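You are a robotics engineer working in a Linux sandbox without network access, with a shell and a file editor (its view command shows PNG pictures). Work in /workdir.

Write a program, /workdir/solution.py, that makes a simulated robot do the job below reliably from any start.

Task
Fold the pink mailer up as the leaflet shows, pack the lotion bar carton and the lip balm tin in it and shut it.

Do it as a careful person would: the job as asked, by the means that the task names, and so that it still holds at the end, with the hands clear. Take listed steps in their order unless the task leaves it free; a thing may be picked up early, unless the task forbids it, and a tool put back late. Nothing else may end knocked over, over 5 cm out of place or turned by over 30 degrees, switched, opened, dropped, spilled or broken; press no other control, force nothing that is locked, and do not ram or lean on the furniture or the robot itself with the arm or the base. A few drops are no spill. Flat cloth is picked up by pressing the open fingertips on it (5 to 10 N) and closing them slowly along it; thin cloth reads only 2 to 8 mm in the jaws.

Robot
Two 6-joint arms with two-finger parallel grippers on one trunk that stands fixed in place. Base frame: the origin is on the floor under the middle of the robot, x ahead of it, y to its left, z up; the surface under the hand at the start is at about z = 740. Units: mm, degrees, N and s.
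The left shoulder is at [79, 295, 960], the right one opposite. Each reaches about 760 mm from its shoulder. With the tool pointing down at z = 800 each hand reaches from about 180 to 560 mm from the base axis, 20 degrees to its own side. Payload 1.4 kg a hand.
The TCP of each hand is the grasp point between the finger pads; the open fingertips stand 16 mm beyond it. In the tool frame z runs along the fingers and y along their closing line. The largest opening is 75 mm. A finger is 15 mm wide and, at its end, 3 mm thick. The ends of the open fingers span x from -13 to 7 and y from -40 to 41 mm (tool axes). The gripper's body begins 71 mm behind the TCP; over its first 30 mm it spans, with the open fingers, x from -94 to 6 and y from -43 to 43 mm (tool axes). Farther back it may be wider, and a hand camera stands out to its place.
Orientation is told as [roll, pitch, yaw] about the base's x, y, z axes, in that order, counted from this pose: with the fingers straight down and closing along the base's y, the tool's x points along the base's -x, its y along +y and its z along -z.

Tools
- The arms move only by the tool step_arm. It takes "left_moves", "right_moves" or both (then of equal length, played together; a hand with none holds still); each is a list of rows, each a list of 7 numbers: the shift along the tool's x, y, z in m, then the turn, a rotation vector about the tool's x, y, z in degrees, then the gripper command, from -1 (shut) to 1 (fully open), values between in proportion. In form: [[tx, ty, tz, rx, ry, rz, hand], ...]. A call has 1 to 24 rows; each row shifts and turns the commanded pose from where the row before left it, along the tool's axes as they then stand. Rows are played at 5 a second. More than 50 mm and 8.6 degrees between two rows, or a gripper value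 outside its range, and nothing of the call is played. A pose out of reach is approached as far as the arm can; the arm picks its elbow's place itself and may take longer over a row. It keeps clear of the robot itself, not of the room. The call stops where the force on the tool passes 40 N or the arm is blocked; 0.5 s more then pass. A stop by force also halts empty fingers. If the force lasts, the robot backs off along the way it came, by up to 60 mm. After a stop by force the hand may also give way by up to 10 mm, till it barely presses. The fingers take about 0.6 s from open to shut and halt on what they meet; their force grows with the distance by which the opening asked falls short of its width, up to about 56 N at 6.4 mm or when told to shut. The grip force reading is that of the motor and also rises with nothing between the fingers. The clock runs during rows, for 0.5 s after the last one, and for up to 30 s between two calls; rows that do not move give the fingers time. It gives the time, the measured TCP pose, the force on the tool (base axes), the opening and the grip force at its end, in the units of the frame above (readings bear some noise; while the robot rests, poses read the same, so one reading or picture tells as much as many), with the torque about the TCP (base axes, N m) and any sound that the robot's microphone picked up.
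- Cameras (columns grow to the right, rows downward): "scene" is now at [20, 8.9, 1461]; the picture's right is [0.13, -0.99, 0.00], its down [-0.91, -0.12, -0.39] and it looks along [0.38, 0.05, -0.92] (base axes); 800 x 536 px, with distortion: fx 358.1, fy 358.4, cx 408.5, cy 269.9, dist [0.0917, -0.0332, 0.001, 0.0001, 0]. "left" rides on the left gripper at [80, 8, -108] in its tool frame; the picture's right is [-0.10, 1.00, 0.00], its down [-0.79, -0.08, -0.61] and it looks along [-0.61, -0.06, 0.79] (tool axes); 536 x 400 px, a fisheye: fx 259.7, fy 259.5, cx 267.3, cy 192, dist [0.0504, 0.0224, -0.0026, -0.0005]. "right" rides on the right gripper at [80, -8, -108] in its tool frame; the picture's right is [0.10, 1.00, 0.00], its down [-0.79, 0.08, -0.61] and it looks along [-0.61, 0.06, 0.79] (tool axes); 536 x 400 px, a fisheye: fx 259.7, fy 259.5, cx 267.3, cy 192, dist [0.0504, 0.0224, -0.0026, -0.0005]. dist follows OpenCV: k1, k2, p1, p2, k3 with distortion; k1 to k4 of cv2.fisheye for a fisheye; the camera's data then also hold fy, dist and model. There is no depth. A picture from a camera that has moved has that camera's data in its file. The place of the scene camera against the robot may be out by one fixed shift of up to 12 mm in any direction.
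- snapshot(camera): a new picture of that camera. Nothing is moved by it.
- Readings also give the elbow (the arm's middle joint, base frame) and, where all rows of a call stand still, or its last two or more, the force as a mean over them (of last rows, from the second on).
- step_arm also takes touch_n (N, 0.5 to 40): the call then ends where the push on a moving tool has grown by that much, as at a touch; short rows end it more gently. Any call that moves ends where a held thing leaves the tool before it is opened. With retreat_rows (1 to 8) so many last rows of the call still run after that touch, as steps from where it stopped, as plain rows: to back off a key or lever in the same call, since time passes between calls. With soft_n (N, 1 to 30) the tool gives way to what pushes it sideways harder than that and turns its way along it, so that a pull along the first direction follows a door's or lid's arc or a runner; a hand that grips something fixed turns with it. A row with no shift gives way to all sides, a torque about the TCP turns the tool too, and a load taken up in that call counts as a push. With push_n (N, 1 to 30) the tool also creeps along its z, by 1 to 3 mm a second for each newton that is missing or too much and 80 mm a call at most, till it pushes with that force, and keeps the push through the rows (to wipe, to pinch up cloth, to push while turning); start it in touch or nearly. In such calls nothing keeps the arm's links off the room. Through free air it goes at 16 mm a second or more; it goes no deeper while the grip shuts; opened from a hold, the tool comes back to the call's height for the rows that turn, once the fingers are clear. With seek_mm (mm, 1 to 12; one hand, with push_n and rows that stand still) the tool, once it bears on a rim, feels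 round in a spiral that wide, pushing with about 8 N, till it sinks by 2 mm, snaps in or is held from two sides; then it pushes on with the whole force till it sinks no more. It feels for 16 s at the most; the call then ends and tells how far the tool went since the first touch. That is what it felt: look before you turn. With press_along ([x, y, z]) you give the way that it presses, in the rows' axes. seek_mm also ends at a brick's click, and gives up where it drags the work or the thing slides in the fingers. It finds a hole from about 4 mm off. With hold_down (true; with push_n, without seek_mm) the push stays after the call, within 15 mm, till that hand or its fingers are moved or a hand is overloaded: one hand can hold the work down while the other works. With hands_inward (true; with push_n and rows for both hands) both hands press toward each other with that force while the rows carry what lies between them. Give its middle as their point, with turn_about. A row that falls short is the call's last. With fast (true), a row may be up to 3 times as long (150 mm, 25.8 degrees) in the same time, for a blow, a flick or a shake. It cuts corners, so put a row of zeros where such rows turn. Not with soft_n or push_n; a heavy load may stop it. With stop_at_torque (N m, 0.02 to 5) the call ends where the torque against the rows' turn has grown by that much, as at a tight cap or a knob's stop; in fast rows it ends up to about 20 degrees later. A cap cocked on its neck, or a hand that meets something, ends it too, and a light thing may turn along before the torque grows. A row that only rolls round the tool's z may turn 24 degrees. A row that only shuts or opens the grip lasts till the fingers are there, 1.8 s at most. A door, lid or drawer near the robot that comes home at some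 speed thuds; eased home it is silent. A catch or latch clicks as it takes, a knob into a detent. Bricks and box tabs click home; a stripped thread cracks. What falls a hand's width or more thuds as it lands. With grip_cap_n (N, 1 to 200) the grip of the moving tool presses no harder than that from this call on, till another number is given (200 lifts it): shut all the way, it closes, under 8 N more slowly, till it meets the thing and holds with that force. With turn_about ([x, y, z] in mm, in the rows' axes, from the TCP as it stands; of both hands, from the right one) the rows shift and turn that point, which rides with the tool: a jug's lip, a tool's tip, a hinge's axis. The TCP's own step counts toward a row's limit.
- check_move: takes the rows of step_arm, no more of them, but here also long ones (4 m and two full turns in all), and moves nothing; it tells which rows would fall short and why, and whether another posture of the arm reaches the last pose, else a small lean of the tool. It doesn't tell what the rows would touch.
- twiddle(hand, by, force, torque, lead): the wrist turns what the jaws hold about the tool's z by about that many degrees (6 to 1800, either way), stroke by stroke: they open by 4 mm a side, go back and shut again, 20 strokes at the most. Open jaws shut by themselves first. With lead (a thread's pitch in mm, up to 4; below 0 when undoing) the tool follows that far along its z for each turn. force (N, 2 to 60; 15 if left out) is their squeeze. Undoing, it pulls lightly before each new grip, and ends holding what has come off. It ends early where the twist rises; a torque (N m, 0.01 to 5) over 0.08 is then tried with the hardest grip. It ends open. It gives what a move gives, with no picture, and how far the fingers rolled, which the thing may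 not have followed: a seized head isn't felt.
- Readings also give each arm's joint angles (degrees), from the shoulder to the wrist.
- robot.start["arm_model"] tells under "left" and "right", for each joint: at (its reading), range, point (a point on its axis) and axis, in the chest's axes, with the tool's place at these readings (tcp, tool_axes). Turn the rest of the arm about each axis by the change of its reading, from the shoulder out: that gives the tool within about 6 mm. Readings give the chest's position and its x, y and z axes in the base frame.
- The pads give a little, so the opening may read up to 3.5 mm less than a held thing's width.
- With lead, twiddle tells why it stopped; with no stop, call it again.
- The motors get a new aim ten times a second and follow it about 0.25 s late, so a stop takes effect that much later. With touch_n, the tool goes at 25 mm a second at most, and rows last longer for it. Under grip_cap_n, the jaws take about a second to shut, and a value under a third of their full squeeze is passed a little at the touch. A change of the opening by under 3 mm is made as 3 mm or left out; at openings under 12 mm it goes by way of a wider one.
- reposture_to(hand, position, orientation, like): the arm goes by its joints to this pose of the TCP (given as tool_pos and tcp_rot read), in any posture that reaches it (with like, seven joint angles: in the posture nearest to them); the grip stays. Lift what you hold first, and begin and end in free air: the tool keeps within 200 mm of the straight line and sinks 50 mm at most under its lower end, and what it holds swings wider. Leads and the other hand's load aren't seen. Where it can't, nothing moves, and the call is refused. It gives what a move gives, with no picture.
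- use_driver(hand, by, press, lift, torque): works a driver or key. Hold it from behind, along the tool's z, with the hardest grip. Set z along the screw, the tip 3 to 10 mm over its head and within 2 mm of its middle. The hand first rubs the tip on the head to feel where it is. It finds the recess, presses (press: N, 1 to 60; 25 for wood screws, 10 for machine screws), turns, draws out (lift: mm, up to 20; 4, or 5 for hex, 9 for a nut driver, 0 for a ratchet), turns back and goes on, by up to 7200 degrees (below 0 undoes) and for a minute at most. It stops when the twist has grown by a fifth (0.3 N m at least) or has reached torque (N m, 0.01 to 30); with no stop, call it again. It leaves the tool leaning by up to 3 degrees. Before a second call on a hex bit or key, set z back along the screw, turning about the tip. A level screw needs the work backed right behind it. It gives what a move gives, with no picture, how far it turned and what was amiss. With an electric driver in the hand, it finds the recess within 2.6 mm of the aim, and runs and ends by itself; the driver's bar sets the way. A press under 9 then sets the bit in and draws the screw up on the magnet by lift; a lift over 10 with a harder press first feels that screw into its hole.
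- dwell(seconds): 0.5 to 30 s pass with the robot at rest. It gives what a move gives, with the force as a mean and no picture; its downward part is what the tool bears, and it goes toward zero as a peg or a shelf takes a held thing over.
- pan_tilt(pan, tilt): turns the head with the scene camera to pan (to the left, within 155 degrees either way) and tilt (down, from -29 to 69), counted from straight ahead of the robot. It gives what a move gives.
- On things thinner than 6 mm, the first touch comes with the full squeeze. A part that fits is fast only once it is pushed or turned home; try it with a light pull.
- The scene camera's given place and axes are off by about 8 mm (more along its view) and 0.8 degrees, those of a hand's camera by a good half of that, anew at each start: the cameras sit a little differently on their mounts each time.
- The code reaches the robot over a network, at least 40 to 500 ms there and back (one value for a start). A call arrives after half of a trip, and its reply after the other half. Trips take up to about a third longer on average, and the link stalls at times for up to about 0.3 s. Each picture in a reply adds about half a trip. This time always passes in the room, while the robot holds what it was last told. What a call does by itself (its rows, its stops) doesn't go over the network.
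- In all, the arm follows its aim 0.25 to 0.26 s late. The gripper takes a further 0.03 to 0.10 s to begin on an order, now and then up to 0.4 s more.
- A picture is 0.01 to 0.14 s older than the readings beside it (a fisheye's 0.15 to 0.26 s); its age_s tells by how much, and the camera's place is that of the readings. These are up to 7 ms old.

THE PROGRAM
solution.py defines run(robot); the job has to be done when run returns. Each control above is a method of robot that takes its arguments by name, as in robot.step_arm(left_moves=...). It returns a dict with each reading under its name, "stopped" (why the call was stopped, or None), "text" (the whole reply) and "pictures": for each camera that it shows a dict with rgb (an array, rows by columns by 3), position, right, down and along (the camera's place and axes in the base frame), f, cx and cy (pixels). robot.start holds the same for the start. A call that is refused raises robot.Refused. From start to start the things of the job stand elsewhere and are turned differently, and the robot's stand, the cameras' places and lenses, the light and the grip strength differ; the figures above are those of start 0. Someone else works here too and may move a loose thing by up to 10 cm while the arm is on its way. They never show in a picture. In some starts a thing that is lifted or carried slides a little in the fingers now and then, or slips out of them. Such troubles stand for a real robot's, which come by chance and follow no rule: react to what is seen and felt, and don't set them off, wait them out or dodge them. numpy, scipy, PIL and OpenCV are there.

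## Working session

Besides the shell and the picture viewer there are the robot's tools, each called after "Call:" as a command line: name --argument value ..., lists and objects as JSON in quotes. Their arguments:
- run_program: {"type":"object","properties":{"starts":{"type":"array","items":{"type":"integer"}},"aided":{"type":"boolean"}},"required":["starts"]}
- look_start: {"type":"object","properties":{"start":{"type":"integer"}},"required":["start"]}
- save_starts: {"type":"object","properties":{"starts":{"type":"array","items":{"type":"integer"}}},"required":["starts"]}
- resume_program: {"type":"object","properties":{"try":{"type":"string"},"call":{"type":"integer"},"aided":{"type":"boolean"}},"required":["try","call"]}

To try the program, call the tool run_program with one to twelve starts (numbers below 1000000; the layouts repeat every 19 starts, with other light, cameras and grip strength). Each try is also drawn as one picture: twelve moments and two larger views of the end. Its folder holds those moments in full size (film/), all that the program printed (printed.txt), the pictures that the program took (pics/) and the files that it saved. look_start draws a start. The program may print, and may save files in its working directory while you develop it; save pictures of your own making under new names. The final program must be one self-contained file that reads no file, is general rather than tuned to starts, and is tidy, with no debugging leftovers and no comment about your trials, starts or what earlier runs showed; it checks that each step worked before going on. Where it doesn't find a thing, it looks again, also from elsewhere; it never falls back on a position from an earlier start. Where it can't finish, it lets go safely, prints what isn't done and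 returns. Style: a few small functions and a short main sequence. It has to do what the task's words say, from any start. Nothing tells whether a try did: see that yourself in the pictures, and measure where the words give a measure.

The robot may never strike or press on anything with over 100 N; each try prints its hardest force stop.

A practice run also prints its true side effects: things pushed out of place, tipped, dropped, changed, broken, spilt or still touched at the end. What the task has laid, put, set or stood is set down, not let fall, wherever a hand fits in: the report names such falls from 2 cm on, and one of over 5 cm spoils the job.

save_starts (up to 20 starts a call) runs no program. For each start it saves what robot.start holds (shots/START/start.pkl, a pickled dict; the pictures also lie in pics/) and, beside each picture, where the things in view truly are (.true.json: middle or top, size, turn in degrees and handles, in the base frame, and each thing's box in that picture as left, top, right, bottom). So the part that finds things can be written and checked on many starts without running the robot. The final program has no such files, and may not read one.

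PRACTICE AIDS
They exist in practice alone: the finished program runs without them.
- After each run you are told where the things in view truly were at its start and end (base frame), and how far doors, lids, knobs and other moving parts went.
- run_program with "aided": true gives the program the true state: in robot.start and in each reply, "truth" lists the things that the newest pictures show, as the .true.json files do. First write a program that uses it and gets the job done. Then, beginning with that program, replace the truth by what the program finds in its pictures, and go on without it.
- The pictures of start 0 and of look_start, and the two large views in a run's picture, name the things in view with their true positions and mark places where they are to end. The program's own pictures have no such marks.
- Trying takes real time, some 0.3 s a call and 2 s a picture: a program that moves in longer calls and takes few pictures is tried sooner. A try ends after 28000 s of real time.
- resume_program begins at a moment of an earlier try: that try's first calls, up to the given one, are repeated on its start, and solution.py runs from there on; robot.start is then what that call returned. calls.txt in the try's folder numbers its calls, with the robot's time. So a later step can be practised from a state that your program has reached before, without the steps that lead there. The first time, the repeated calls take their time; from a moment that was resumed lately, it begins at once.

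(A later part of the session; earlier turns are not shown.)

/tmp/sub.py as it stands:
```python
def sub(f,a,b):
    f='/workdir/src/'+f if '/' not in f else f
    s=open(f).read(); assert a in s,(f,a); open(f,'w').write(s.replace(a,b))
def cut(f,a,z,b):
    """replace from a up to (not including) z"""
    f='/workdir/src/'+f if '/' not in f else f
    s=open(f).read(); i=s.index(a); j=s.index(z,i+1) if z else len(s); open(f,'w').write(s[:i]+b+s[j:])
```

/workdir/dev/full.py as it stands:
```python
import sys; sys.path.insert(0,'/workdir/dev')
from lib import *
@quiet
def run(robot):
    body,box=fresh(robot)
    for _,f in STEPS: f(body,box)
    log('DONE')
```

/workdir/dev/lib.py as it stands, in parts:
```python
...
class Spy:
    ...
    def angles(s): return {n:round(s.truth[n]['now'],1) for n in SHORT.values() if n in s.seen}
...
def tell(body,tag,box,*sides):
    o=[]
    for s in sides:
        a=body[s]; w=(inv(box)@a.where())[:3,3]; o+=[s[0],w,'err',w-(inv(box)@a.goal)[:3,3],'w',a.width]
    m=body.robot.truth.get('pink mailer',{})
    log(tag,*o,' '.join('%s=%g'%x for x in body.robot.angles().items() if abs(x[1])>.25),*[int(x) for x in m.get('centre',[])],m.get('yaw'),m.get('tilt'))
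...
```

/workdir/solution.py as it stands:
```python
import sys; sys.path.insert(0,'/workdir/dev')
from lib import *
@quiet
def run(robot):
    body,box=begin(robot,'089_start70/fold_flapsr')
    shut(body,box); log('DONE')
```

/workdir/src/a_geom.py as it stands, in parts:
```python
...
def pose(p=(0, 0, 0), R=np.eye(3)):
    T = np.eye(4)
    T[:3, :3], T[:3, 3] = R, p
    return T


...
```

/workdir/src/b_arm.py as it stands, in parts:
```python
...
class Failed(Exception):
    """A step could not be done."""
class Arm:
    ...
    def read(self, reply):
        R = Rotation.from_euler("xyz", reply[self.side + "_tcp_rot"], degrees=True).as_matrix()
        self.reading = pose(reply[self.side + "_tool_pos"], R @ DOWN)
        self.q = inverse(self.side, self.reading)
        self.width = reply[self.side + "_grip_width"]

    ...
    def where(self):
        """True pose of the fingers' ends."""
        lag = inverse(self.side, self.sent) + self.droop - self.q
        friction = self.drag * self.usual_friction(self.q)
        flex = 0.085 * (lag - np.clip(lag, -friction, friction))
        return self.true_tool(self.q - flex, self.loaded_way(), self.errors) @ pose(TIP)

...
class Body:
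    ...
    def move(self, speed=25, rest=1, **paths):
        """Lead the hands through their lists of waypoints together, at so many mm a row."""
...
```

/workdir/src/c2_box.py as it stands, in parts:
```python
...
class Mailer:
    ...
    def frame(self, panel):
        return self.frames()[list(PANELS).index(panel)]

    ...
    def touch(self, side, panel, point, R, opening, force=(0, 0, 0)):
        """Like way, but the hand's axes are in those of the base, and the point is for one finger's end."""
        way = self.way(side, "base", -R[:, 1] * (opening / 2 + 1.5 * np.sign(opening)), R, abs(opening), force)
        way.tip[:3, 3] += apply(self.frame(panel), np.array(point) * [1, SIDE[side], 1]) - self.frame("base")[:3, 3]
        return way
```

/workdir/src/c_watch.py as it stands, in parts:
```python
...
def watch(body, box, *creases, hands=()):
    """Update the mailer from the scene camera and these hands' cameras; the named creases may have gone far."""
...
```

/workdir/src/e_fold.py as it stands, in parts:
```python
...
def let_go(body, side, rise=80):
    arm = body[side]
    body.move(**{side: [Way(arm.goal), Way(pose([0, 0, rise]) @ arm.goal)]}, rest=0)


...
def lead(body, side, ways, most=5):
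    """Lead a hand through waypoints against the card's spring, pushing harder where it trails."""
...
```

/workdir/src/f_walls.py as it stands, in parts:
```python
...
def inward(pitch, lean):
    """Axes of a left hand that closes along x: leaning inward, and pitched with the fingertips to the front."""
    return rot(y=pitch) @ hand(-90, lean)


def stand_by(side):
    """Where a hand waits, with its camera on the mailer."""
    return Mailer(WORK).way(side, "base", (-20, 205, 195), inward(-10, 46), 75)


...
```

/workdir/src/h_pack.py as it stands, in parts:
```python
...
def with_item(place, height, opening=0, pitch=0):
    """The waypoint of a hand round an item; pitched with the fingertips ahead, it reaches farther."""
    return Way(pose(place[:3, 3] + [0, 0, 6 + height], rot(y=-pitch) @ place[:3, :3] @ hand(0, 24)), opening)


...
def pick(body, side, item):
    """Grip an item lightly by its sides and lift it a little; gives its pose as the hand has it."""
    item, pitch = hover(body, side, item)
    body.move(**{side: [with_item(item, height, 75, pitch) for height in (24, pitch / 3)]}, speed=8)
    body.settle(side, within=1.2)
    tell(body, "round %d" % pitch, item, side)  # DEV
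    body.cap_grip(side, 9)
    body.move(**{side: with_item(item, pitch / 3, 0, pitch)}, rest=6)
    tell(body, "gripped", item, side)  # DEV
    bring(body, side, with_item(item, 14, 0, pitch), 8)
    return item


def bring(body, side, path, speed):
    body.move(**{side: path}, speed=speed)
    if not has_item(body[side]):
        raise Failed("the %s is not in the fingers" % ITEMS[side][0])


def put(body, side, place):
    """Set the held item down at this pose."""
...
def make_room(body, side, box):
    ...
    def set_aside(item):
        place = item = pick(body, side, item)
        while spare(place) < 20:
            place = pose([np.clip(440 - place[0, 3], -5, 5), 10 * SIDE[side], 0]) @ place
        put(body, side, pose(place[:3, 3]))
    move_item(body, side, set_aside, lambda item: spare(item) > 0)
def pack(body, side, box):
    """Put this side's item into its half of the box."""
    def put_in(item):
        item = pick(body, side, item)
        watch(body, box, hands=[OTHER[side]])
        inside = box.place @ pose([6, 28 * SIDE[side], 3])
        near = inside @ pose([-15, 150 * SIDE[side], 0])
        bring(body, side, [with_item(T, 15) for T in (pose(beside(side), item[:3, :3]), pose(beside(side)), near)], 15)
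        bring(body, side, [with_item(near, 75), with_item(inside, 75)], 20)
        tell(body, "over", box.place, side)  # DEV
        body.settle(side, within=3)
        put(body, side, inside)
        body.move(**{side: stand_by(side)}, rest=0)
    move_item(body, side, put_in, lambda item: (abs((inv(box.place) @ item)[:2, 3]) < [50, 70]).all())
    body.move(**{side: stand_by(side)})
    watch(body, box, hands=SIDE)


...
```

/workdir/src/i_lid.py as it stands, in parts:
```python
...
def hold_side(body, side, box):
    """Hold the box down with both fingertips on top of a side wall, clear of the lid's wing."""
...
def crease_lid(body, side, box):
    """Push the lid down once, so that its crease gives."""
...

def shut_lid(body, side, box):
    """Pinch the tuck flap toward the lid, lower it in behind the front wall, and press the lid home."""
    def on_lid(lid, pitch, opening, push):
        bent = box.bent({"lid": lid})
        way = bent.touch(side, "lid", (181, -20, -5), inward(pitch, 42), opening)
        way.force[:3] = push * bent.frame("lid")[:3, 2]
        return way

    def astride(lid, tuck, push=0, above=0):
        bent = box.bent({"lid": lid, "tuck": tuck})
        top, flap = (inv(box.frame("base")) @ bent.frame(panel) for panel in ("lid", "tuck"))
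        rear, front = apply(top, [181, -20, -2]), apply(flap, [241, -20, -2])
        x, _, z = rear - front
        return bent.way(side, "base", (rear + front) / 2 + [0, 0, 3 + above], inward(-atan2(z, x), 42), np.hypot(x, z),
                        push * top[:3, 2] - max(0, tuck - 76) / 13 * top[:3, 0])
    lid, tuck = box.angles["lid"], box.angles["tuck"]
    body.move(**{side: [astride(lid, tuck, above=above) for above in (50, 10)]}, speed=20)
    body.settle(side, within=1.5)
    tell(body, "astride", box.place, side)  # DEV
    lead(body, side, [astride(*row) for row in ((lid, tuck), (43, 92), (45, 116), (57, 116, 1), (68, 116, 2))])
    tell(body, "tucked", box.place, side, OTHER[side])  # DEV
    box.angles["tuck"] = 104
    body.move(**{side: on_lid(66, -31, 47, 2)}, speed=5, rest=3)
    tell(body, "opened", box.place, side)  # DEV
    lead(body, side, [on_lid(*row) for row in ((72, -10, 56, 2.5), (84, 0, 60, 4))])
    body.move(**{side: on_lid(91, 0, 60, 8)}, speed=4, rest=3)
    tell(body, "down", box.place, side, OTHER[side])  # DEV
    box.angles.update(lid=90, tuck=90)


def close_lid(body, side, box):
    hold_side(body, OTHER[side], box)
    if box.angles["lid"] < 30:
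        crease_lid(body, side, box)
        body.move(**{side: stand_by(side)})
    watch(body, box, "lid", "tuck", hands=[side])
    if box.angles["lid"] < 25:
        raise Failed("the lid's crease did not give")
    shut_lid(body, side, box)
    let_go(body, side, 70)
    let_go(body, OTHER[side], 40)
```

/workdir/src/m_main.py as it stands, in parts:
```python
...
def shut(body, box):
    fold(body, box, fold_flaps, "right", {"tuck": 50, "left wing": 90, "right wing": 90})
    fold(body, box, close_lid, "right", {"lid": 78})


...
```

```bash
cd /workdir; cat > /tmp/e2.py <<'EOF'
exec(open('/tmp/sub.py').read())
sub('h_pack.py','''    """Grip an item lightly by its sides and lift it a little; gives its pose as the hand has it."""''',
'''    """Grip an item lightly by its sides and lift it a little; gives its pose, and how far it lies ahead of the fingers."""''')
sub('h_pack.py','''    bring(body, side, with_item(item, 14, 0, pitch), 8)
    return item
''','''    ahead_by = item[:3, 0] @ body[side].lag()
    bring(body, side, with_item(item, 14, 0, pitch), 8)
    return item, ahead_by
''')
sub('h_pack.py','''        place = item = pick(body, side, item)
''','''        place, _ = pick(body, side, item)
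''')
sub('h_pack.py','''    """Put this side's item into its half of the box."""''','''    """Put this side's item into its half of the box, with room in front of it for the tuck flap."""''')
sub('h_pack.py','''        item = pick(body, side, item)
        watch(body, box, hands=[OTHER[side]])
        inside = box.place @ pose([6, 28 * SIDE[side], 3])
''','''        item, ahead_by = pick(body, side, item)
        watch(body, box, hands=[OTHER[side]])
        inside = box.place @ pose([5 - ahead_by, 28 * SIDE[side], 3])
''')
sub('h_pack.py','''        put(body, side, inside)
''','''        bring(body, side, with_item(inside, 30), 10)
        put(body, side, inside @ pose([{"left": 5, "right": -2}[side], 0, 0]))
''')
sub('i_lid.py','''def shut_lid(body, side, box):
    """Pinch the tuck flap toward the lid, lower it in behind the front wall, and press the lid home."""
    def on_lid(lid, pitch, opening, push):
        bent = box.bent({"lid": lid})
        way = bent.touch(side, "lid", (181, -20, -5), inward(pitch, 42), opening)
        way.force[:3] = push * bent.frame("lid")[:3, 2]
        return way

    def astride''','''def on_lid(side, box, lid, pitch, opening, push, gap=0):
    """The waypoint of a hand whose rear finger pushes on the lid's top."""
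    bent = box.bent({"lid": lid})
    way = bent.touch(side, "lid", (181, -20, -5 - gap), inward(pitch, 42), opening)
    way.force[:3] = push * bent.frame("lid")[:3, 2]
    return way


def tuck_in(body, side, box):
    """Pinch the tuck flap toward the lid and lower it in behind the front wall."""
    def astride''')
cut('i_lid.py','''    body.move(**{side: on_lid(66, -31''','''    let_go(body, side, 70)''','''    body.move(**{side: on_lid(side, box, 66, -31, 47, 2)}, speed=5, rest=3)
    tell(body, "opened", box.place, side)  # DEV
    lead(body, side, [on_lid(side, box, 72, -10, 56, 2.5)])


def press_lid(body, side, box):
    """Press the lid down till the finger on it is level with the walls' tops."""
    lead(body, side, [on_lid(side, box, 84, 0, 60, 4)])
    box.angles.update(lid=86, tuck=90)
    for push in (8, 12, 16):
        body.move(**{side: on_lid(side, box, 91, 0, 60, push)}, speed=4, rest=3)
        tell(body, "down", box.place, side, OTHER[side])  # DEV
        if (inv(box.place) @ body[side].where())[2, 3] < 69:
            box.angles["lid"] = 90
            return


def close_lid(body, side, box):
    hold_side(body, OTHER[side], box)
    if box.angles["lid"] < 30:
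        crease_lid(body, side, box)
        body.move(**{side: stand_by(side)})
    watch(body, box, "lid", "tuck", hands=[side])
    if box.angles["lid"] < 25:
        raise Failed("the lid's crease did not give")
    if box.angles["lid"] < 66:
        tuck_in(body, side, box)
    else:
        body.move(**{side: on_lid(side, box, box.angles["lid"], 0, 60, 0, 40)})
    press_lid(body, side, box)
''')
sub('m_main.py','{"lid": 78}','{"lid": 85}')
EOF
python3 /tmp/e2.py; sed -n '/^def on_lid/,$p' src/i_lid.py; grep -h "after-close-lid" runs/08[0-9]*/out.txt | grep -oE "lid[0-9]+[+-][0-9]+" | sort | uniq -c; cp dev/full.py solution.py
```

```text
def on_lid(side, box, lid, pitch, opening, push, gap=0):
    """The waypoint of a hand whose rear finger pushes on the lid's top."""
    bent = box.bent({"lid": lid})
    way = bent.touch(side, "lid", (181, -20, -5 - gap), inward(pitch, 42), opening)
    way.force[:3] = push * bent.frame("lid")[:3, 2]
    return way


def tuck_in(body, side, box):
    """Pinch the tuck flap toward the lid and lower it in behind the front wall."""
    def astride(lid, tuck, push=0, above=0):
        bent = box.bent({"lid": lid, "tuck": tuck})
        top, flap = (inv(box.frame("base")) @ bent.frame(panel) for panel in ("lid", "tuck"))
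        rear, front = apply(top, [181, -20, -2]), apply(flap, [241, -20, -2])
        x, _, z = rear - front
        return bent.way(side, "base", (rear + front) / 2 + [0, 0, 3 + above], inward(-atan2(z, x), 42), np.hypot(x, z),
                        push * top[:3, 2] - max(0, tuck - 76) / 13 * top[:3, 0])
    lid, tuck = box.angles["lid"], box.angles["tuck"]
    body.move(**{side: [astride(lid, tuck, above=above) for above in (50, 10)]}, speed=20)
    body.settle(side, within=1.5)
    tell(body, "astride", box.place, side)  # DEV
    lead(body, side, [astride(*row) for row in ((lid, tuck), (43, 92), (45, 116), (57, 116, 1), (68, 116, 2))])
    tell(body, "tucked", box.place, side, OTHER[side])  # DEV
    box.angles["tuck"] = 104
    body.move(**{side: on_lid(side, box, 66, -31, 47, 2)}, speed=5, rest=3)
    tell(body, "opened", box.place, side)  # DEV
    lead(body, side, [on_lid(side, box, 72, -10, 56, 2.5)])


def press_lid(body, side, box):
    """Press the lid down till the finger on it is level with the walls' tops."""
    lead(body, side, [on_lid(side, box, 84, 0, 60, 4)])
    box.angles.update(lid=86, tuck=90)
    for push in (8, 12, 16):
        body.move(**{side: on_lid(side, box, 91, 0, 60, push)}, speed=4, rest=3)
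        tell(body, "down", box.place, side, OTHER[side])  # DEV
        if (inv(box.place) @ body[side].where())[2, 3] < 69:
            box.angles["lid"] = 90
            return


def close_lid(body, side, box):
    hold_side(body, OTHER[side], box)
    if box.angles["lid"] < 30:
        crease_lid(body, side, box)
        body.move(**{side: stand_by(side)})
    watch(body, box, "lid", "tuck", hands=[side])
    if box.angles["lid"] < 25:
        raise Failed("the lid's crease did not give")
    if box.angles["lid"] < 66:
        tuck_in(body, side, box)
    else:
        body.move(**{side: on_lid(side, box, box.angles["lid"], 0, 60, 0, 40)})
    press_lid(body, side, box)
    let_go(body, side, 70)
    let_go(body, OTHER[side], 40)
      1 lid26+2
      1 lid28+3
      1 lid81+1
     17 lid91-3
     10 lid91-4
```

Call:
run_program --starts '[71,68,63,65,51,85,86,87,88,89,90,91]' --aided true

```text
start 71: the program ran to its end; ended at 886 s after 521 calls; force stops 2, the hardest at 40 N; side effects: none; picture: runs/092_start71/film.png
truly, at the start (base frame, mm): pink mailer middle [419.0, -83.0, 741.0], turned -67.0 degrees; lotion bar carton middle [443.0, 299.0, 749.0], turned -100.0 degrees; pink mailer inside top [423.0, -81.0, 743.0], turned -67.0 degrees; lip balm tin middle [470.0, -336.0, 748.0], turned -76.0 degrees; pink mailer right front ear middle [387.0, -213.0, 741.0], turned to -0.0 degrees (shut 90.0, open 0.0); pink mailer front wall middle [344.0, -114.0, 741.0], turned to 0.0 degrees (shut 90.0, open 0.0); pink mailer right outer wall middle [465.0, -192.0, 741.0], turned to -0.0 degrees (shut 90.0, open 0.0); pink mailer right wall top middle [478.0, -224.0, 741.0], turned to -0.0 degrees (shut 90.0, open 0.0); pink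 mailer right inner wall middle [491.0, -254.0, 741.0], turned to -0.0 degrees (shut 90.0, open 0.0); pink mailer left front ear middle [303.0, -15.0, 741.0], turned to -0.0 degrees (shut 90.0, open 0.0); pink mailer left inner wall middle [347.0, 89.0, 741.0], turned to -0.0 degrees (shut 90.0, open 0.0); pink mailer left wall top middle [360.0, 58.0, 741.0], turned to -0.0 degrees (shut 90.0, open 0.0); pink mailer right back ear middle [535.0, -150.0, 741.0], turned to 0.0 degrees (shut 90.0, open 0.0); pink mailer back wall middle [495.0, -51.0, 741.0], turned to -0.0 degrees (shut 90.0, open 0.0); pink mailer left outer wall middle [373.0, 27.0, 741.0], turned to -0.0 degrees (shut 90.0, open 0.0); pink mailer left back ear middle [451.0, 48.0, 741.0], turned to 0.0 degrees (shut 90.0, open 0.0)
truly, at the end (base frame, mm): pink mailer left wall top middle [422.0, 83.0, 802.0], turned to 91.0 degrees (shut 90.0, open 0.0); pink mailer right wall top middle [412.0, -87.0, 802.0], turned to 91.8 degrees (shut 90.0, open 0.0); pink mailer left outer wall middle [422.0, 87.0, 772.0], turned to 89.5 degrees (shut 90.0, open 0.0); pink mailer right outer wall middle [412.0, -90.0, 772.0], turned to 89.6 degrees (shut 90.0, open 0.0); pink mailer left inner wall middle [422.0, 80.0, 773.0], turned to 88.3 degrees (shut 90.0, open 0.0); pink mailer right inner wall middle [412.0, -83.0, 773.0], turned to 87.5 degrees (shut 90.0, open 0.0); pink mailer right lid wing middle [414.0, -73.0, 779.0], turned to 103.3 degrees (shut 90.0, open 0.0); pink mailer lid middle [417.0, -2.0, 800.0], turned to 91.5 degrees (shut 90.0, open 0.0); pink mailer front wall middle [365.0, 1.0, 772.0], turned to 89.3 degrees (shut 90.0, open 0.0); pink mailer back wall middle [468.0, -5.0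, 772.0], turned to 91.1 degrees (shut 90.0, open 0.0); mailer leaflet middle [781.0, 45.0, 873.0], turned -90.0 degrees
truly, parts that move: pink mailer right front ear turns from 90 (shut) to 0 (open) degrees: -0 at the start, -17.1 to 167.2 on the way, 89.4 at the end; pink mailer front wall turns from 90 (shut) to 0 (open) degrees: 0 at the start, 0 to 144.7 on the way, 89.3 at the end; pink mailer right outer wall turns from 90 (shut) to 0 (open) degrees: -0 at the start, -0 to 90.4 on the way, 89.6 at the end; pink mailer right wall top turns from 90 (shut) to 0 (open) degrees: -0 at the start, -0 to 99.9 on the way, 91.8 at the end; pink mailer right inner wall turns from 90 (shut) to 0 (open) degrees: -0 at the start, -0 to 108.7 on the way, 87.5 at the end; pink mailer left front ear turns from 90 (shut) to 0 (open) degrees: -0 at the start, -17.1 to 168.2 on the way, 89.4 at the end; pink mailer left inner wall turns from 90 (shut) to 0 (open) degrees: -0 at the start, -0 to 109.2 on the way, 88.3 at the end; pink mailer left wall top turns from 90 (shut) to 0 (open) degrees: -0 at the start, -0.5 to 98.8 on the way, 91 at the end

start 68: the program ran to its end; ended at 933 s after 503 calls; force stops 0; side effects: none; picture: runs/092_start68/film.png
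truly, at the start (base frame, mm): pink mailer middle [315.0, -3.0, 741.0], turned -95.0 degrees; lotion bar carton middle [417.0, 217.0, 749.0], turned -107.0 degrees; pink mailer inside top [319.0, -3.0, 743.0], turned -95.0 degrees; lip balm tin middle [409.0, -377.0, 748.0], turned -104.0 degrees; pink mailer right inner wall middle [300.0, -188.0, 741.0], turned to -0.0 degrees (shut 90.0, open 0.0); pink mailer right wall top middle [302.0, -155.0, 741.0], turned to -0.0 degrees (shut 90.0, open 0.0); pink mailer right outer wall middle [305.0, -122.0, 741.0], turned to -0.0 degrees (shut 90.0, open 0.0); pink mailer right back ear middle [386.0, -117.0, 741.0], turned to 0.0 degrees (shut 90.0, open 0.0); pink mailer right front ear middle [226.0, -104.0, 741.0], turned to -0.0 degrees (shut 90.0, open 0.0); pink mailer right lid wing middle [469.0, -115.0, 741.0], turned to 0.0 degrees (shut 90.0, open 0.0); pink mailer back wall middle [396.0, -10.0, 741.0], turned to -0.0 degrees (shut 90.0, open 0.0); pink mailer front wall middle [233.0, 4.0, 741.0], turned to 0.0 degrees (shut 90.0, open 0.0); pink mailer left inner wall middle [329.0, 182.0, 741.0], turned to -0.0 degrees (shut 90.0, open 0.0); pink mailer lid middle [476.0, -16.0, 741.0], turned to -0.0 degrees (shut 90.0, open 0.0); pink mailer left wall top middle [327.0, 149.0, 741.0], turned to -0.0 degrees (shut 90.0, open 0.0); pink mailer tuck flap middle [553.0, -22.0, 741.0], turned to -0.0 degrees (shut 90.0, open 0.0)
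truly, at the end (base frame, mm): pink mailer left wall top middle [408.0, 83.0, 802.0], turned to 91.3 degrees (shut 90.0, open 0.0); pink mailer right wall top middle [395.0, -87.0, 802.0], turned to 90.8 degrees (shut 90.0, open 0.0); pink mailer left outer wall middle [409.0, 87.0, 772.0], turned to 89.6 degrees (shut 90.0, open 0.0); pink mailer right outer wall middle [395.0, -90.0, 772.0], turned to 89.5 degrees (shut 90.0, open 0.0); pink mailer left inner wall middle [408.0, 80.0, 773.0], turned to 88.0 degrees (shut 90.0, open 0.0); pink mailer right inner wall middle [396.0, -83.0, 773.0], turned to 88.5 degrees (shut 90.0, open 0.0); pink mailer lid middle [402.0, -2.0, 800.0], turned to 91.5 degrees (shut 90.0, open 0.0); pink mailer front wall middle [350.0, 2.0, 772.0], turned to 89.3 degrees (shut 90.0, open 0.0); pink mailer back wall middle [453.0, -5.0, 772.0], turned to 91.2 degrees (shut 90.0, open 0.0); mailer leaflet middle [722.0, -18.0, 873.0], turned -94.0 degrees
truly, parts that move: pink mailer right inner wall turns from 90 (shut) to 0 (open) degrees: -0 at the start, -0 to 108.4 on the way, 88.5 at the end; pink mailer right wall top turns from 90 (shut) to 0 (open) degrees: -0 at the start, -0.6 to 99.3 on the way, 90.8 at the end; pink mailer right outer wall turns from 90 (shut) to 0 (open) degrees: -0 at the start, -0 to 90.4 on the way, 89.5 at the end; pink mailer right back ear turns from 90 (shut) to 0 (open) degrees: 0 at the start, -47.2 to 172 on the way, 89.5 at the end; pink mailer right front ear turns from 90 (shut) to 0 (open) degrees: -0 at the start, -21.8 to 172 on the way, 89.4 at the end; pink mailer right lid wing turns from 90 (shut) to 0 (open) degrees: 0 at the start, 0 to 172 on the way, 103.3 at the end; pink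 mailer back wall turns from 90 (shut) to 0 (open) degrees: -0 at the start, -0 to 153.7 on the way, 91.2 at the end; pink mailer front wall turns from 90 (shut) to 0 (open) degrees: 0 at the start, 0 to 146.4 on the way, 89.3 at the end

start 63: the program ran to its end; ended at 1010 s after 490 calls; force stops 0; side effects: none; picture: runs/092_start63/film.png
truly, at the start (base frame, mm): pink mailer middle [391.0, -99.0, 741.0], turned -109.0 degrees; lotion bar carton middle [503.0, 255.0, 749.0], turned -74.0 degrees; pink mailer inside top [395.0, -100.0, 743.0], turned -109.0 degrees; lip balm tin middle [514.0, -352.0, 748.0], turned -105.0 degrees; pink mailer left front ear middle [349.0, 29.0, 741.0], turned to -0.0 degrees (shut 90.0, open 0.0); pink mailer front wall middle [314.0, -73.0, 741.0], turned to 0.0 degrees (shut 90.0, open 0.0); pink mailer left outer wall middle [429.0, 14.0, 741.0], turned to -0.0 degrees (shut 90.0, open 0.0); pink mailer left wall top middle [440.0, 46.0, 741.0], turned to -0.0 degrees (shut 90.0, open 0.0); pink mailer left inner wall middle [450.0, 77.0, 741.0], turned to -0.0 degrees (shut 90.0, open 0.0); pink mailer right inner wall middle [332.0, -275.0, 741.0], turned to -0.0 degrees (shut 90.0, open 0.0); pink mailer right front ear middle [281.0, -175.0, 741.0], turned to -0.0 degrees (shut 90.0, open 0.0); pink mailer left back ear middle [502.0, -22.0, 741.0], turned to 0.0 degrees (shut 90.0, open 0.0); pink mailer right wall top middle [342.0, -244.0, 741.0], turned to -0.0 degrees (shut 90.0, open 0.0); pink mailer back wall middle [469.0, -125.0, 741.0], turned to -0.0 degrees (shut 90.0, open 0.0); pink mailer right outer wall middle [353.0, -212.0, 741.0], turned to -0.0 degrees (shut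 90.0, open 0.0); pink mailer right back ear middle [433.0, -226.0, 741.0], turned to 0.0 degrees (shut 90.0, open 0.0)
truly, at the end (base frame, mm): pink mailer right wall top middle [408.0, -87.0, 802.0], turned to 91.6 degrees (shut 90.0, open 0.0); pink mailer left wall top middle [404.0, 83.0, 802.0], turned to 91.0 degrees (shut 90.0, open 0.0); pink mailer right outer wall middle [408.0, -91.0, 772.0], turned to 89.6 degrees (shut 90.0, open 0.0); pink mailer right inner wall middle [408.0, -83.0, 773.0], turned to 87.7 degrees (shut 90.0, open 0.0); pink mailer left outer wall middle [404.0, 86.0, 772.0], turned to 89.6 degrees (shut 90.0, open 0.0); pink mailer right lid wing middle [409.0, -74.0, 779.0], turned to 103.2 degrees (shut 90.0, open 0.0); pink mailer left inner wall middle [404.0, 79.0, 773.0], turned to 88.3 degrees (shut 90.0, open 0.0); pink mailer lid middle [407.0, -2.0, 800.0], turned to 91.4 degrees (shut 90.0, open 0.0); pink mailer front wall middle [354.0, -3.0, 772.0], turned to 89.3 degrees (shut 90.0, open 0.0)
truly, parts that move: pink mailer left front ear turns from 90 (shut) to 0 (open) degrees: -0 at the start, -20.6 to 169.3 on the way, 90 at the end; pink mailer front wall turns from 90 (shut) to 0 (open) degrees: 0 at the start, 0 to 145.9 on the way, 89.3 at the end; pink mailer left outer wall turns from 90 (shut) to 0 (open) degrees: -0 at the start, -0 to 90.4 on the way, 89.6 at the end; pink mailer left wall top turns from 90 (shut) to 0 (open) degrees: -0 at the start, -0 to 98 on the way, 91 at the end; pink mailer left inner wall turns from 90 (shut) to 0 (open) degrees: -0 at the start, -0 to 107.3 on the way, 88.3 at the end; pink mailer right inner wall turns from 90 (shut) to 0 (open) degrees: -0 at the start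, -0 to 108.1 on the way, 87.7 at the end; pink mailer right front ear turns from 90 (shut) to 0 (open) degrees: -0 at the start, -20.6 to 172 on the way, 89.4 at the end; pink mailer left back ear turns from 90 (shut) to 0 (open) degrees: 0 at the start, -44.9 to 172 on the way, 89.5 at the end

start 65: the program ran to its end; ended at 837 s after 475 calls; force stops 1, the hardest at 40 N; side effects: none; picture: runs/092_start65/film.png
truly, at the start (base frame, mm): pink mailer middle [464.0, -68.0, 741.0], turned -63.0 degrees; lotion bar carton middle [591.0, 256.0, 749.0], turned -73.0 degrees; pink mailer inside top [467.0, -66.0, 743.0], turned -63.0 degrees; lip balm tin middle [595.0, -347.0, 748.0], turned -105.0 degrees; pink mailer front wall middle [391.0, -104.0, 741.0], turned to 0.0 degrees (shut 90.0, open 0.0); pink mailer right front ear middle [440.0, -200.0, 741.0], turned to -0.0 degrees (shut 90.0, open 0.0); pink mailer left front ear middle [344.0, -8.0, 741.0], turned to -0.0 degrees (shut 90.0, open 0.0); pink mailer right outer wall middle [517.0, -174.0, 741.0], turned to -0.0 degrees (shut 90.0, open 0.0); pink mailer right wall top middle [532.0, -205.0, 741.0], turned to -0.0 degrees (shut 90.0, open 0.0); pink mailer right inner wall middle [547.0, -234.0, 741.0], turned to -0.0 degrees (shut 90.0, open 0.0); pink mailer left outer wall middle [411.0, 39.0, 741.0], turned to -0.0 degrees (shut 90.0, open 0.0); pink mailer back wall middle [537.0, -31.0, 741.0], turned to -0.0 degrees (shut 90.0, open 0.0); pink mailer right back ear middle [584.0, -128.0, 741.0], turned to 0.0 degrees (shut 90.0, open 0.0); pink mailer left wall top middle [396.0, 69.0, 741.0], turned to -0.0 degrees (shut 90.0, open 0.0); pink mailer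 left back ear middle [488.0, 64.0, 741.0], turned to 0.0 degrees (shut 90.0, open 0.0); pink mailer left inner wall middle [381.0, 98.0, 741.0], turned to -0.0 degrees (shut 90.0, open 0.0)
truly, at the end (base frame, mm): pink mailer right wall top middle [410.0, -90.0, 802.0], turned to 91.2 degrees (shut 90.0, open 0.0); pink mailer left wall top middle [426.0, 80.0, 803.0], turned to 90.2 degrees (shut 90.0, open 0.0); pink mailer right outer wall middle [410.0, -93.0, 772.0], turned to 89.5 degrees (shut 90.0, open 0.0); pink mailer left outer wall middle [426.0, 83.0, 772.0], turned to 89.5 degrees (shut 90.0, open 0.0); pink mailer right inner wall middle [411.0, -86.0, 773.0], turned to 88.1 degrees (shut 90.0, open 0.0); pink mailer left inner wall middle [426.0, 76.0, 773.0], turned to 89.1 degrees (shut 90.0, open 0.0); pink mailer lid middle [419.0, -5.0, 800.0], turned to 91.4 degrees (shut 90.0, open 0.0); pink mailer back wall middle [469.0, -10.0, 772.0], turned to 91.2 degrees (shut 90.0, open 0.0); pink mailer front wall middle [367.0, 0.0, 772.0], turned to 89.3 degrees (shut 90.0, open 0.0)
truly, parts that move: pink mailer front wall turns from 90 (shut) to 0 (open) degrees: 0 at the start, 0 to 146.2 on the way, 89.3 at the end; pink mailer right front ear turns from 90 (shut) to 0 (open) degrees: -0 at the start, -21.1 to 172 on the way, 89.4 at the end; pink mailer left front ear turns from 90 (shut) to 0 (open) degrees: -0 at the start, -21.1 to 172 on the way, 90 at the end; pink mailer right outer wall turns from 90 (shut) to 0 (open) degrees: -0 at the start, -0 to 90.4 on the way, 89.5 at the end; pink mailer right wall top turns from 90 (shut) to 0 (open) degrees: -0 at the start, -0 to 98.9 on the way, 91.2 at the end; pink mailer right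 inner wall turns from 90 (shut) to 0 (open) degrees: -0 at the start, -0 to 108.4 on the way, 88.1 at the end; pink mailer left outer wall turns from 90 (shut) to 0 (open) degrees: -0 at the start, -0.1 to 90.4 on the way, 89.5 at the end; pink mailer back wall turns from 90 (shut) to 0 (open) degrees: -0 at the start, -0 to 152 on the way, 91.2 at the end

start 51: the program ran to its end; ended at 806 s after 464 calls; force stops 0; side effects: none; picture: runs/092_start51/film.png
truly, at the start (base frame, mm): pink mailer middle [354.0, 34.0, 741.0], turned -98.0 degrees; lotion bar carton middle [469.0, 363.0, 749.0], turned -80.0 degrees; pink mailer inside top [358.0, 34.0, 743.0], turned -98.0 degrees; lip balm tin middle [492.0, -287.0, 748.0], turned -94.0 degrees; pink mailer right wall top middle [332.0, -117.0, 741.0], turned to -0.0 degrees (shut 90.0, open 0.0); pink mailer right outer wall middle [337.0, -84.0, 741.0], turned to -0.0 degrees (shut 90.0, open 0.0); pink mailer right inner wall middle [328.0, -150.0, 741.0], turned to -0.0 degrees (shut 90.0, open 0.0); pink mailer right front ear middle [259.0, -61.0, 741.0], turned to -0.0 degrees (shut 90.0, open 0.0); pink mailer right back ear middle [419.0, -84.0, 741.0], turned to 0.0 degrees (shut 90.0, open 0.0); pink mailer front wall middle [273.0, 46.0, 741.0], turned to 0.0 degrees (shut 90.0, open 0.0); pink mailer back wall middle [436.0, 22.0, 741.0], turned to -0.0 degrees (shut 90.0, open 0.0); pink mailer right lid wing middle [501.0, -87.0, 741.0], turned to 0.0 degrees (shut 90.0, open 0.0); pink mailer lid middle [515.0, 11.0, 741.0], turned to -0.0 degrees (shut 90.0, open 0.0); pink mailer left front ear middle [290.0, 152.0, 741.0], turned to -0.0 degrees (shut 90.0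, open 0.0); pink mailer left outer wall middle [371.0, 152.0, 741.0], turned to -0.0 degrees (shut 90.0, open 0.0); pink mailer left back ear middle [449.0, 129.0, 741.0], turned to 0.0 degrees (shut 90.0, open 0.0)
truly, at the end (base frame, mm): pink mailer right wall top middle [408.0, -78.0, 803.0], turned to 90.3 degrees (shut 90.0, open 0.0); pink mailer left wall top middle [419.0, 92.0, 802.0], turned to 94.8 degrees (shut 90.0, open 0.0); pink mailer right outer wall middle [408.0, -81.0, 772.0], turned to 89.5 degrees (shut 90.0, open 0.0); pink mailer left outer wall middle [419.0, 96.0, 772.0], turned to 89.6 degrees (shut 90.0, open 0.0); pink mailer right inner wall middle [409.0, -74.0, 773.0], turned to 89.0 degrees (shut 90.0, open 0.0); pink mailer left inner wall middle [419.0, 89.0, 772.0], turned to 84.5 degrees (shut 90.0, open 0.0); pink mailer left lid wing middle [420.0, 81.0, 778.0], turned to 98.8 degrees (shut 90.0, open 0.0); pink mailer lid middle [414.0, 7.0, 800.0], turned to 91.5 degrees (shut 90.0, open 0.0); pink mailer front wall middle [362.0, 11.0, 772.0], turned to 89.2 degrees (shut 90.0, open 0.0); pink mailer back wall middle [464.0, 4.0, 772.0], turned to 91.1 degrees (shut 90.0, open 0.0); mailer leaflet middle [788.0, 75.0, 873.0], turned -88.0 degrees
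truly, parts that move: pink mailer right wall top turns from 90 (shut) to 0 (open) degrees: -0 at the start, -0.5 to 98.8 on the way, 90.3 at the end; pink mailer right outer wall turns from 90 (shut) to 0 (open) degrees: -0 at the start, -0 to 90.4 on the way, 89.5 at the end; pink mailer right inner wall turns from 90 (shut) to 0 (open) degrees: -0 at the start, -0 to 106.4 on the way, 89 at the end; pink mailer right front ear turns from 90 (shut) to 0 (open) degrees: -0 at the start, -22.4 to 170 on the way, 89.4 at the end; pink mailer right back ear turns from 90 (shut) to 0 (open) degrees: 0 at the start, -44.1 to 171 on the way, 89.4 at the end; pink mailer front wall turns from 90 (shut) to 0 (open) degrees: 0 at the start, 0 to 146.8 on the way, 89.2 at the end; pink mailer back wall turns from 90 (shut) to 0 (open) degrees: -0 at the start, -0 to 153 on the way, 91.1 at the end; pink mailer right lid wing turns from 90 (shut) to 0 (open) degrees: 0 at the start, 0 to 172 on the way, 103.3 at the end

start 85: the program ran to its end; ended at 977 s after 474 calls; force stops 0; side effects: none; picture: runs/092_start85/film.png
truly, at the start (base frame, mm): pink mailer middle [376.0, 88.0, 741.0], turned -115.0 degrees; lotion bar carton middle [458.0, 422.0, 749.0], turned -90.0 degrees; pink mailer inside top [380.0, 86.0, 743.0], turned -115.0 degrees; lip balm tin middle [448.0, -248.0, 748.0], turned -100.0 degrees; pink mailer right wall top middle [312.0, -51.0, 741.0], turned to -0.0 degrees (shut 90.0, open 0.0); pink mailer right inner wall middle [298.0, -81.0, 741.0], turned to -0.0 degrees (shut 90.0, open 0.0); pink mailer right front ear middle [258.0, 24.0, 741.0], turned to -0.0 degrees (shut 90.0, open 0.0); pink mailer right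 outer wall middle [326.0, -20.0, 741.0], turned to -0.0 degrees (shut 90.0, open 0.0); pink mailer right back ear middle [404.0, -43.0, 741.0], turned to 0.0 degrees (shut 90.0, open 0.0); pink mailer front wall middle [302.0, 122.0, 741.0], turned to 0.0 degrees (shut 90.0, open 0.0); pink mailer back wall middle [451.0, 53.0, 741.0], turned to -0.0 degrees (shut 90.0, open 0.0); pink mailer right lid wing middle [482.0, -71.0, 741.0], turned to 0.0 degrees (shut 90.0, open 0.0); pink mailer lid middle [523.0, 20.0, 741.0], turned to -0.0 degrees (shut 90.0, open 0.0); pink mailer left front ear middle [348.0, 219.0, 741.0], turned to -0.0 degrees (shut 90.0, open 0.0); pink mailer left outer wall middle [426.0, 196.0, 741.0], turned to -0.0 degrees (shut 90.0, open 0.0); pink mailer left back ear middle [494.0, 151.0, 741.0], turned to 0.0 degrees (shut 90.0, open 0.0)
truly, at the end (base frame, mm): pink mailer left wall top middle [400.0, 90.0, 802.0], turned to 90.6 degrees (shut 90.0, open 0.0); pink mailer right wall top middle [388.0, -80.0, 802.0], turned to 90.8 degrees (shut 90.0, open 0.0); pink mailer left outer wall middle [400.0, 93.0, 772.0], turned to 89.6 degrees (shut 90.0, open 0.0); pink mailer right outer wall middle [387.0, -83.0, 772.0], turned to 89.5 degrees (shut 90.0, open 0.0); pink mailer left inner wall middle [399.0, 86.0, 773.0], turned to 88.7 degrees (shut 90.0, open 0.0); pink mailer right inner wall middle [388.0, -76.0, 773.0], turned to 88.5 degrees (shut 90.0, open 0.0); pink mailer lid middle [394.0, 5.0, 800.0], turned to 91.5 degrees (shut 90.0, open 0.0); pink mailer front wall middle [342.0, 9.0, 772.0], turned to 89.3 degrees (shut 90.0, open 0.0); pink mailer back wall middle [444.0, 1.0, 772.0], turned to 91.1 degrees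 (shut 90.0, open 0.0); mailer leaflet middle [774.0, 27.0, 873.0], turned -101.0 degrees
truly, parts that move: pink mailer right wall top turns from 90 (shut) to 0 (open) degrees: -0 at the start, -0.4 to 98.7 on the way, 90.8 at the end; pink mailer right inner wall turns from 90 (shut) to 0 (open) degrees: -0 at the start, -0 to 105.6 on the way, 88.5 at the end; pink mailer right front ear turns from 90 (shut) to 0 (open) degrees: -0 at the start, -21.7 to 172 on the way, 89.4 at the end; pink mailer right outer wall turns from 90 (shut) to 0 (open) degrees: -0 at the start, -0 to 90.4 on the way, 89.5 at the end; pink mailer right back ear turns from 90 (shut) to 0 (open) degrees: 0 at the start, -45.9 to 169.4 on the way, 89.5 at the end; pink mailer front wall turns from 90 (shut) to 0 (open) degrees: 0 at the start, 0 to 146.4 on the way, 89.3 at the end; pink mailer back wall turns from 90 (shut) to 0 (open) degrees: -0 at the start, -0 to 153.2 on the way, 91.1 at the end; pink mailer right lid wing turns from 90 (shut) to 0 (open) degrees: 0 at the start, 0 to 172 on the way, 103.2 at the end

start 86: the program ran to its end; ended at 972 s after 487 calls; force stops 0; side effects: none; picture: runs/092_start86/film.png
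truly, at the start (base frame, mm): pink mailer middle [324.0, -11.0, 741.0], turned -89.0 degrees; lotion bar carton middle [431.0, 224.0, 749.0], turned -102.0 degrees; pink mailer inside top [328.0, -11.0, 743.0], turned -89.0 degrees; lip balm tin middle [450.0, -359.0, 748.0], turned -93.0 degrees; pink mailer left front ear middle [242.0, 94.0, 741.0], turned to -0.0 degrees (shut 90.0, open 0.0); pink mailer front wall middle [243.0, -13.0, 741.0], turned to 0.0 degrees (shut 90.0, open 0.0); pink mailer left outer wall middle [322.0, 108.0, 741.0], turned to -0.0 degrees (shut 90.0, open 0.0); pink mailer left wall top middle [321.0, 141.0, 741.0], turned to -0.0 degrees (shut 90.0, open 0.0); pink mailer left inner wall middle [320.0, 174.0, 741.0], turned to -0.0 degrees (shut 90.0, open 0.0); pink mailer left back ear middle [403.0, 98.0, 741.0], turned to 0.0 degrees (shut 90.0, open 0.0); pink mailer back wall middle [407.0, -10.0, 741.0], turned to -0.0 degrees (shut 90.0, open 0.0); pink mailer right front ear middle [246.0, -121.0, 741.0], turned to -0.0 degrees (shut 90.0, open 0.0); pink mailer right outer wall middle [327.0, -130.0, 741.0], turned to -0.0 degrees (shut 90.0, open 0.0); pink mailer left lid wing middle [485.0, 91.0, 741.0], turned to 0.0 degrees (shut 90.0, open 0.0); pink mailer right back ear middle [407.0, -117.0, 741.0], turned to 0.0 degrees (shut 90.0, open 0.0); pink mailer right wall top middle [328.0, -164.0, 741.0], turned to -0.0 degrees (shut 90.0, open 0.0)
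truly, at the end (base frame, mm): pink mailer right wall top middle [385.0, -61.0, 802.0], turned to 90.8 degrees (shut 90.0, open 0.0); pink mailer left wall top middle [398.0, 109.0, 802.0], turned to 91.0 degrees (shut 90.0, open 0.0); pink mailer right outer wall middle [385.0, -64.0, 772.0], turned to 89.5 degrees (shut 90.0, open 0.0); pink mailer left outer wall middle [399.0, 112.0, 772.0], turned to 89.5 degrees (shut 90.0, open 0.0); pink mailer right inner wall middle [385.0, -57.0, 773.0], turned to 88.5 degrees (shut 90.0, open 0.0); pink mailer left inner wall middle [398.0, 105.0, 773.0], turned to 88.3 degrees (shut 90.0, open 0.0); pink mailer lid middle [392.0, 24.0, 800.0], turned to 91.5 degrees (shut 90.0, open 0.0); pink mailer front wall middle [340.0, 28.0, 772.0], turned to 89.2 degrees (shut 90.0, open 0.0); mailer leaflet middle [736.0, 16.0, 873.0], turned -82.0 degrees
truly, parts that move: pink mailer left front ear turns from 90 (shut) to 0 (open) degrees: -0 at the start, -23.1 to 172 on the way, 90 at the end; pink mailer front wall turns from 90 (shut) to 0 (open) degrees: 0 at the start, 0 to 147.1 on the way, 89.2 at the end; pink mailer left outer wall turns from 90 (shut) to 0 (open) degrees: -0 at the start, -0 to 90.4 on the way, 89.5 at the end; pink mailer left wall top turns from 90 (shut) to 0 (open) degrees: -0 at the start, -0.4 to 98.4 on the way, 91 at the end; pink mailer left inner wall turns from 90 (shut) to 0 (open) degrees: -0 at the start, -0 to 106.6 on the way, 88.3 at the end; pink mailer left back ear turns from 90 (shut) to 0 (open) degrees: 0 at the start, -55.7 to 172 on the way, 89.5 at the end; pink mailer back wall turns from 90 (shut) to 0 (open) degrees: -0 at the start, -0 to 155.5 on the way, 91.1 at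 the end; pink mailer right front ear turns from 90 (shut) to 0 (open) degrees: -0 at the start, -23.1 to 171.3 on the way, 89.4 at the end

start 87: the program ran to its end; ended at 966 s after 501 calls; force stops 0; side effects: none; picture: runs/092_start87/film.png
truly, at the start (base frame, mm): pink mailer middle [315.0, -3.0, 741.0], turned -95.0 degrees; lotion bar carton middle [416.0, 217.0, 749.0], turned -107.0 degrees; pink mailer inside top [319.0, -3.0, 743.0], turned -95.0 degrees; lip balm tin middle [409.0, -377.0, 748.0], turned -104.0 degrees; pink mailer right wall top middle [302.0, -155.0, 741.0], turned to -0.0 degrees (shut 90.0, open 0.0); pink mailer right outer wall middle [305.0, -122.0, 741.0], turned to -0.0 degrees (shut 90.0, open 0.0); pink mailer right inner wall middle [300.0, -188.0, 741.0], turned to -0.0 degrees (shut 90.0, open 0.0); pink mailer right back ear middle [386.0, -116.0, 741.0], turned to 0.0 degrees (shut 90.0, open 0.0); pink mailer right front ear middle [226.0, -104.0, 741.0], turned to -0.0 degrees (shut 90.0, open 0.0); pink mailer back wall middle [396.0, -9.0, 741.0], turned to -0.0 degrees (shut 90.0, open 0.0); pink mailer right lid wing middle [469.0, -115.0, 741.0], turned to 0.0 degrees (shut 90.0, open 0.0); pink mailer front wall middle [233.0, 4.0, 741.0], turned to 0.0 degrees (shut 90.0, open 0.0); pink mailer lid middle [476.0, -16.0, 741.0], turned to -0.0 degrees (shut 90.0, open 0.0); pink mailer left inner wall middle [329.0, 182.0, 741.0], turned to -0.0 degrees (shut 90.0, open 0.0); pink mailer left outer wall middle [324.0, 116.0, 741.0], turned to -0.0 degrees (shut 90.0, open 0.0); pink mailer left back ear middle [403.0, 98.0, 741.0], turned to 0.0 degrees (shut 90.0, open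 0.0)
truly, at the end (base frame, mm): pink mailer left wall top middle [425.0, 80.0, 802.0], turned to 91.6 degrees (shut 90.0, open 0.0); pink mailer right wall top middle [410.0, -90.0, 803.0], turned to 89.8 degrees (shut 90.0, open 0.0); pink mailer left outer wall middle [425.0, 84.0, 772.0], turned to 89.6 degrees (shut 90.0, open 0.0); pink mailer right outer wall middle [409.0, -93.0, 772.0], turned to 89.5 degrees (shut 90.0, open 0.0); pink mailer left inner wall middle [424.0, 76.0, 773.0], turned to 87.7 degrees (shut 90.0, open 0.0); pink mailer right inner wall middle [410.0, -86.0, 773.0], turned to 89.5 degrees (shut 90.0, open 0.0); pink mailer lid middle [417.0, -5.0, 800.0], turned to 91.4 degrees (shut 90.0, open 0.0); pink mailer front wall middle [365.0, 0.0, 772.0], turned to 89.2 degrees (shut 90.0, open 0.0); pink mailer back wall middle [468.0, -9.0, 772.0], turned to 91.2 degrees (shut 90.0, open 0.0); mailer leaflet middle [722.0, -18.0, 873.0], turned -94.0 degrees
truly, parts that move: pink mailer right wall top turns from 90 (shut) to 0 (open) degrees: -0 at the start, -0.5 to 100 on the way, 89.8 at the end; pink mailer right outer wall turns from 90 (shut) to 0 (open) degrees: -0 at the start, -0 to 90.4 on the way, 89.5 at the end; pink mailer right inner wall turns from 90 (shut) to 0 (open) degrees: -0 at the start, -0 to 104.5 on the way, 89.5 at the end; pink mailer right back ear turns from 90 (shut) to 0 (open) degrees: 0 at the start, -46.3 to 170.7 on the way, 89.5 at the end; pink mailer right front ear turns from 90 (shut) to 0 (open) degrees: -0 at the start, -22.4 to 170.1 on the way, 89.4 at the end; pink mailer back wall turns from 90 (shut) to 0 (open) degrees: -0 at the start, -0 to 153.7 on the way, 91.2 at the end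; pink mailer right lid wing turns from 90 (shut) to 0 (open) degrees: 0 at the start, 0 to 172 on the way, 103.3 at the end; pink mailer front wall turns from 90 (shut) to 0 (open) degrees: 0 at the start, 0 to 146.7 on the way, 89.2 at the end

start 88: the program ran to its end; ended at 870 s after 507 calls; force stops 1, the hardest at 40 N; side effects: none; picture: runs/092_start88/film.png
truly, at the start (base frame, mm): pink mailer middle [332.0, -109.0, 741.0], turned -82.0 degrees; lotion bar carton middle [442.0, 267.0, 749.0], turned -100.0 degrees; pink mailer inside top [336.0, -108.0, 743.0], turned -82.0 degrees; lip balm tin middle [446.0, -362.0, 748.0], turned -123.0 degrees; pink mailer right wall top middle [353.0, -260.0, 741.0], turned to -0.0 degrees (shut 90.0, open 0.0); pink mailer right inner wall middle [358.0, -293.0, 741.0], turned to -0.0 degrees (shut 90.0, open 0.0); pink mailer right outer wall middle [348.0, -227.0, 741.0], turned to -0.0 degrees (shut 90.0, open 0.0); pink mailer right front ear middle [267.0, -227.0, 741.0], turned to -0.0 degrees (shut 90.0, open 0.0); pink mailer right back ear middle [427.0, -204.0, 741.0], turned to 0.0 degrees (shut 90.0, open 0.0); pink mailer front wall middle [251.0, -120.0, 741.0], turned to 0.0 degrees (shut 90.0, open 0.0); pink mailer back wall middle [413.0, -97.0, 741.0], turned to -0.0 degrees (shut 90.0, open 0.0); pink mailer right lid wing middle [507.0, -184.0, 741.0], turned to 0.0 degrees (shut 90.0, open 0.0); pink mailer lid middle [492.0, -86.0, 741.0], turned to -0.0 degrees (shut 90.0, open 0.0); pink mailer left front ear middle [237.0, -14.0, 741.0], turned to -0.0 degrees (shut 90.0, open 0.0); pink mailer left outer wall middle [315.0, 9.0, 741.0], turned to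 -0.0 degrees (shut 90.0, open 0.0); pink mailer left back ear middle [396.0, 9.0, 741.0], turned to 0.0 degrees (shut 90.0, open 0.0)
truly, at the end (base frame, mm): pink mailer right wall top middle [407.0, -87.0, 803.0], turned to 90.1 degrees (shut 90.0, open 0.0); pink mailer left wall top middle [423.0, 83.0, 802.0], turned to 94.1 degrees (shut 90.0, open 0.0); pink mailer right outer wall middle [407.0, -90.0, 772.0], turned to 89.5 degrees (shut 90.0, open 0.0); pink mailer left outer wall middle [423.0, 86.0, 772.0], turned to 89.6 degrees (shut 90.0, open 0.0); pink mailer right inner wall middle [407.0, -83.0, 773.0], turned to 89.3 degrees (shut 90.0, open 0.0); pink mailer left inner wall middle [422.0, 79.0, 772.0], turned to 85.2 degrees (shut 90.0, open 0.0); pink mailer left lid wing middle [423.0, 71.0, 778.0], turned to 98.7 degrees (shut 90.0, open 0.0); pink mailer lid middle [415.0, -2.0, 800.0], turned to 91.4 degrees (shut 90.0, open 0.0); pink mailer front wall middle [363.0, 3.0, 772.0], turned to 89.2 degrees (shut 90.0, open 0.0); pink mailer back wall middle [465.0, -6.0, 772.0], turned to 91.2 degrees (shut 90.0, open 0.0); mailer leaflet middle [723.0, -67.0, 873.0], turned -83.0 degrees
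truly, parts that move: pink mailer right wall top turns from 90 (shut) to 0 (open) degrees: -0 at the start, -0 to 98.7 on the way, 90.1 at the end; pink mailer right inner wall turns from 90 (shut) to 0 (open) degrees: -0 at the start, -0 to 105.5 on the way, 89.3 at the end; pink mailer right outer wall turns from 90 (shut) to 0 (open) degrees: -0 at the start, -0 to 90.4 on the way, 89.5 at the end; pink mailer right front ear turns from 90 (shut) to 0 (open) degrees: -0 at the start, -19.3 to 172 on the way, 89.4 at the end; pink mailer right back ear turns from 90 (shut) to 0 (open) degrees: 0 at the start, -44 to 171.7 on the way, 89.5 at the end; pink mailer front wall turns from 90 (shut) to 0 (open) degrees: 0 at the start, 0 to 145.7 on the way, 89.2 at the end; pink mailer back wall turns from 90 (shut) to 0 (open) degrees: -0 at the start, -0 to 153.2 on the way, 91.2 at the end; pink mailer right lid wing turns from 90 (shut) to 0 (open) degrees: 0 at the start, 0 to 172 on the way, 103.3 at the end

start 89: the program ran to its end; ended at 907 s after 499 calls; force stops 0; side effects: none; picture: runs/092_start89/film.png
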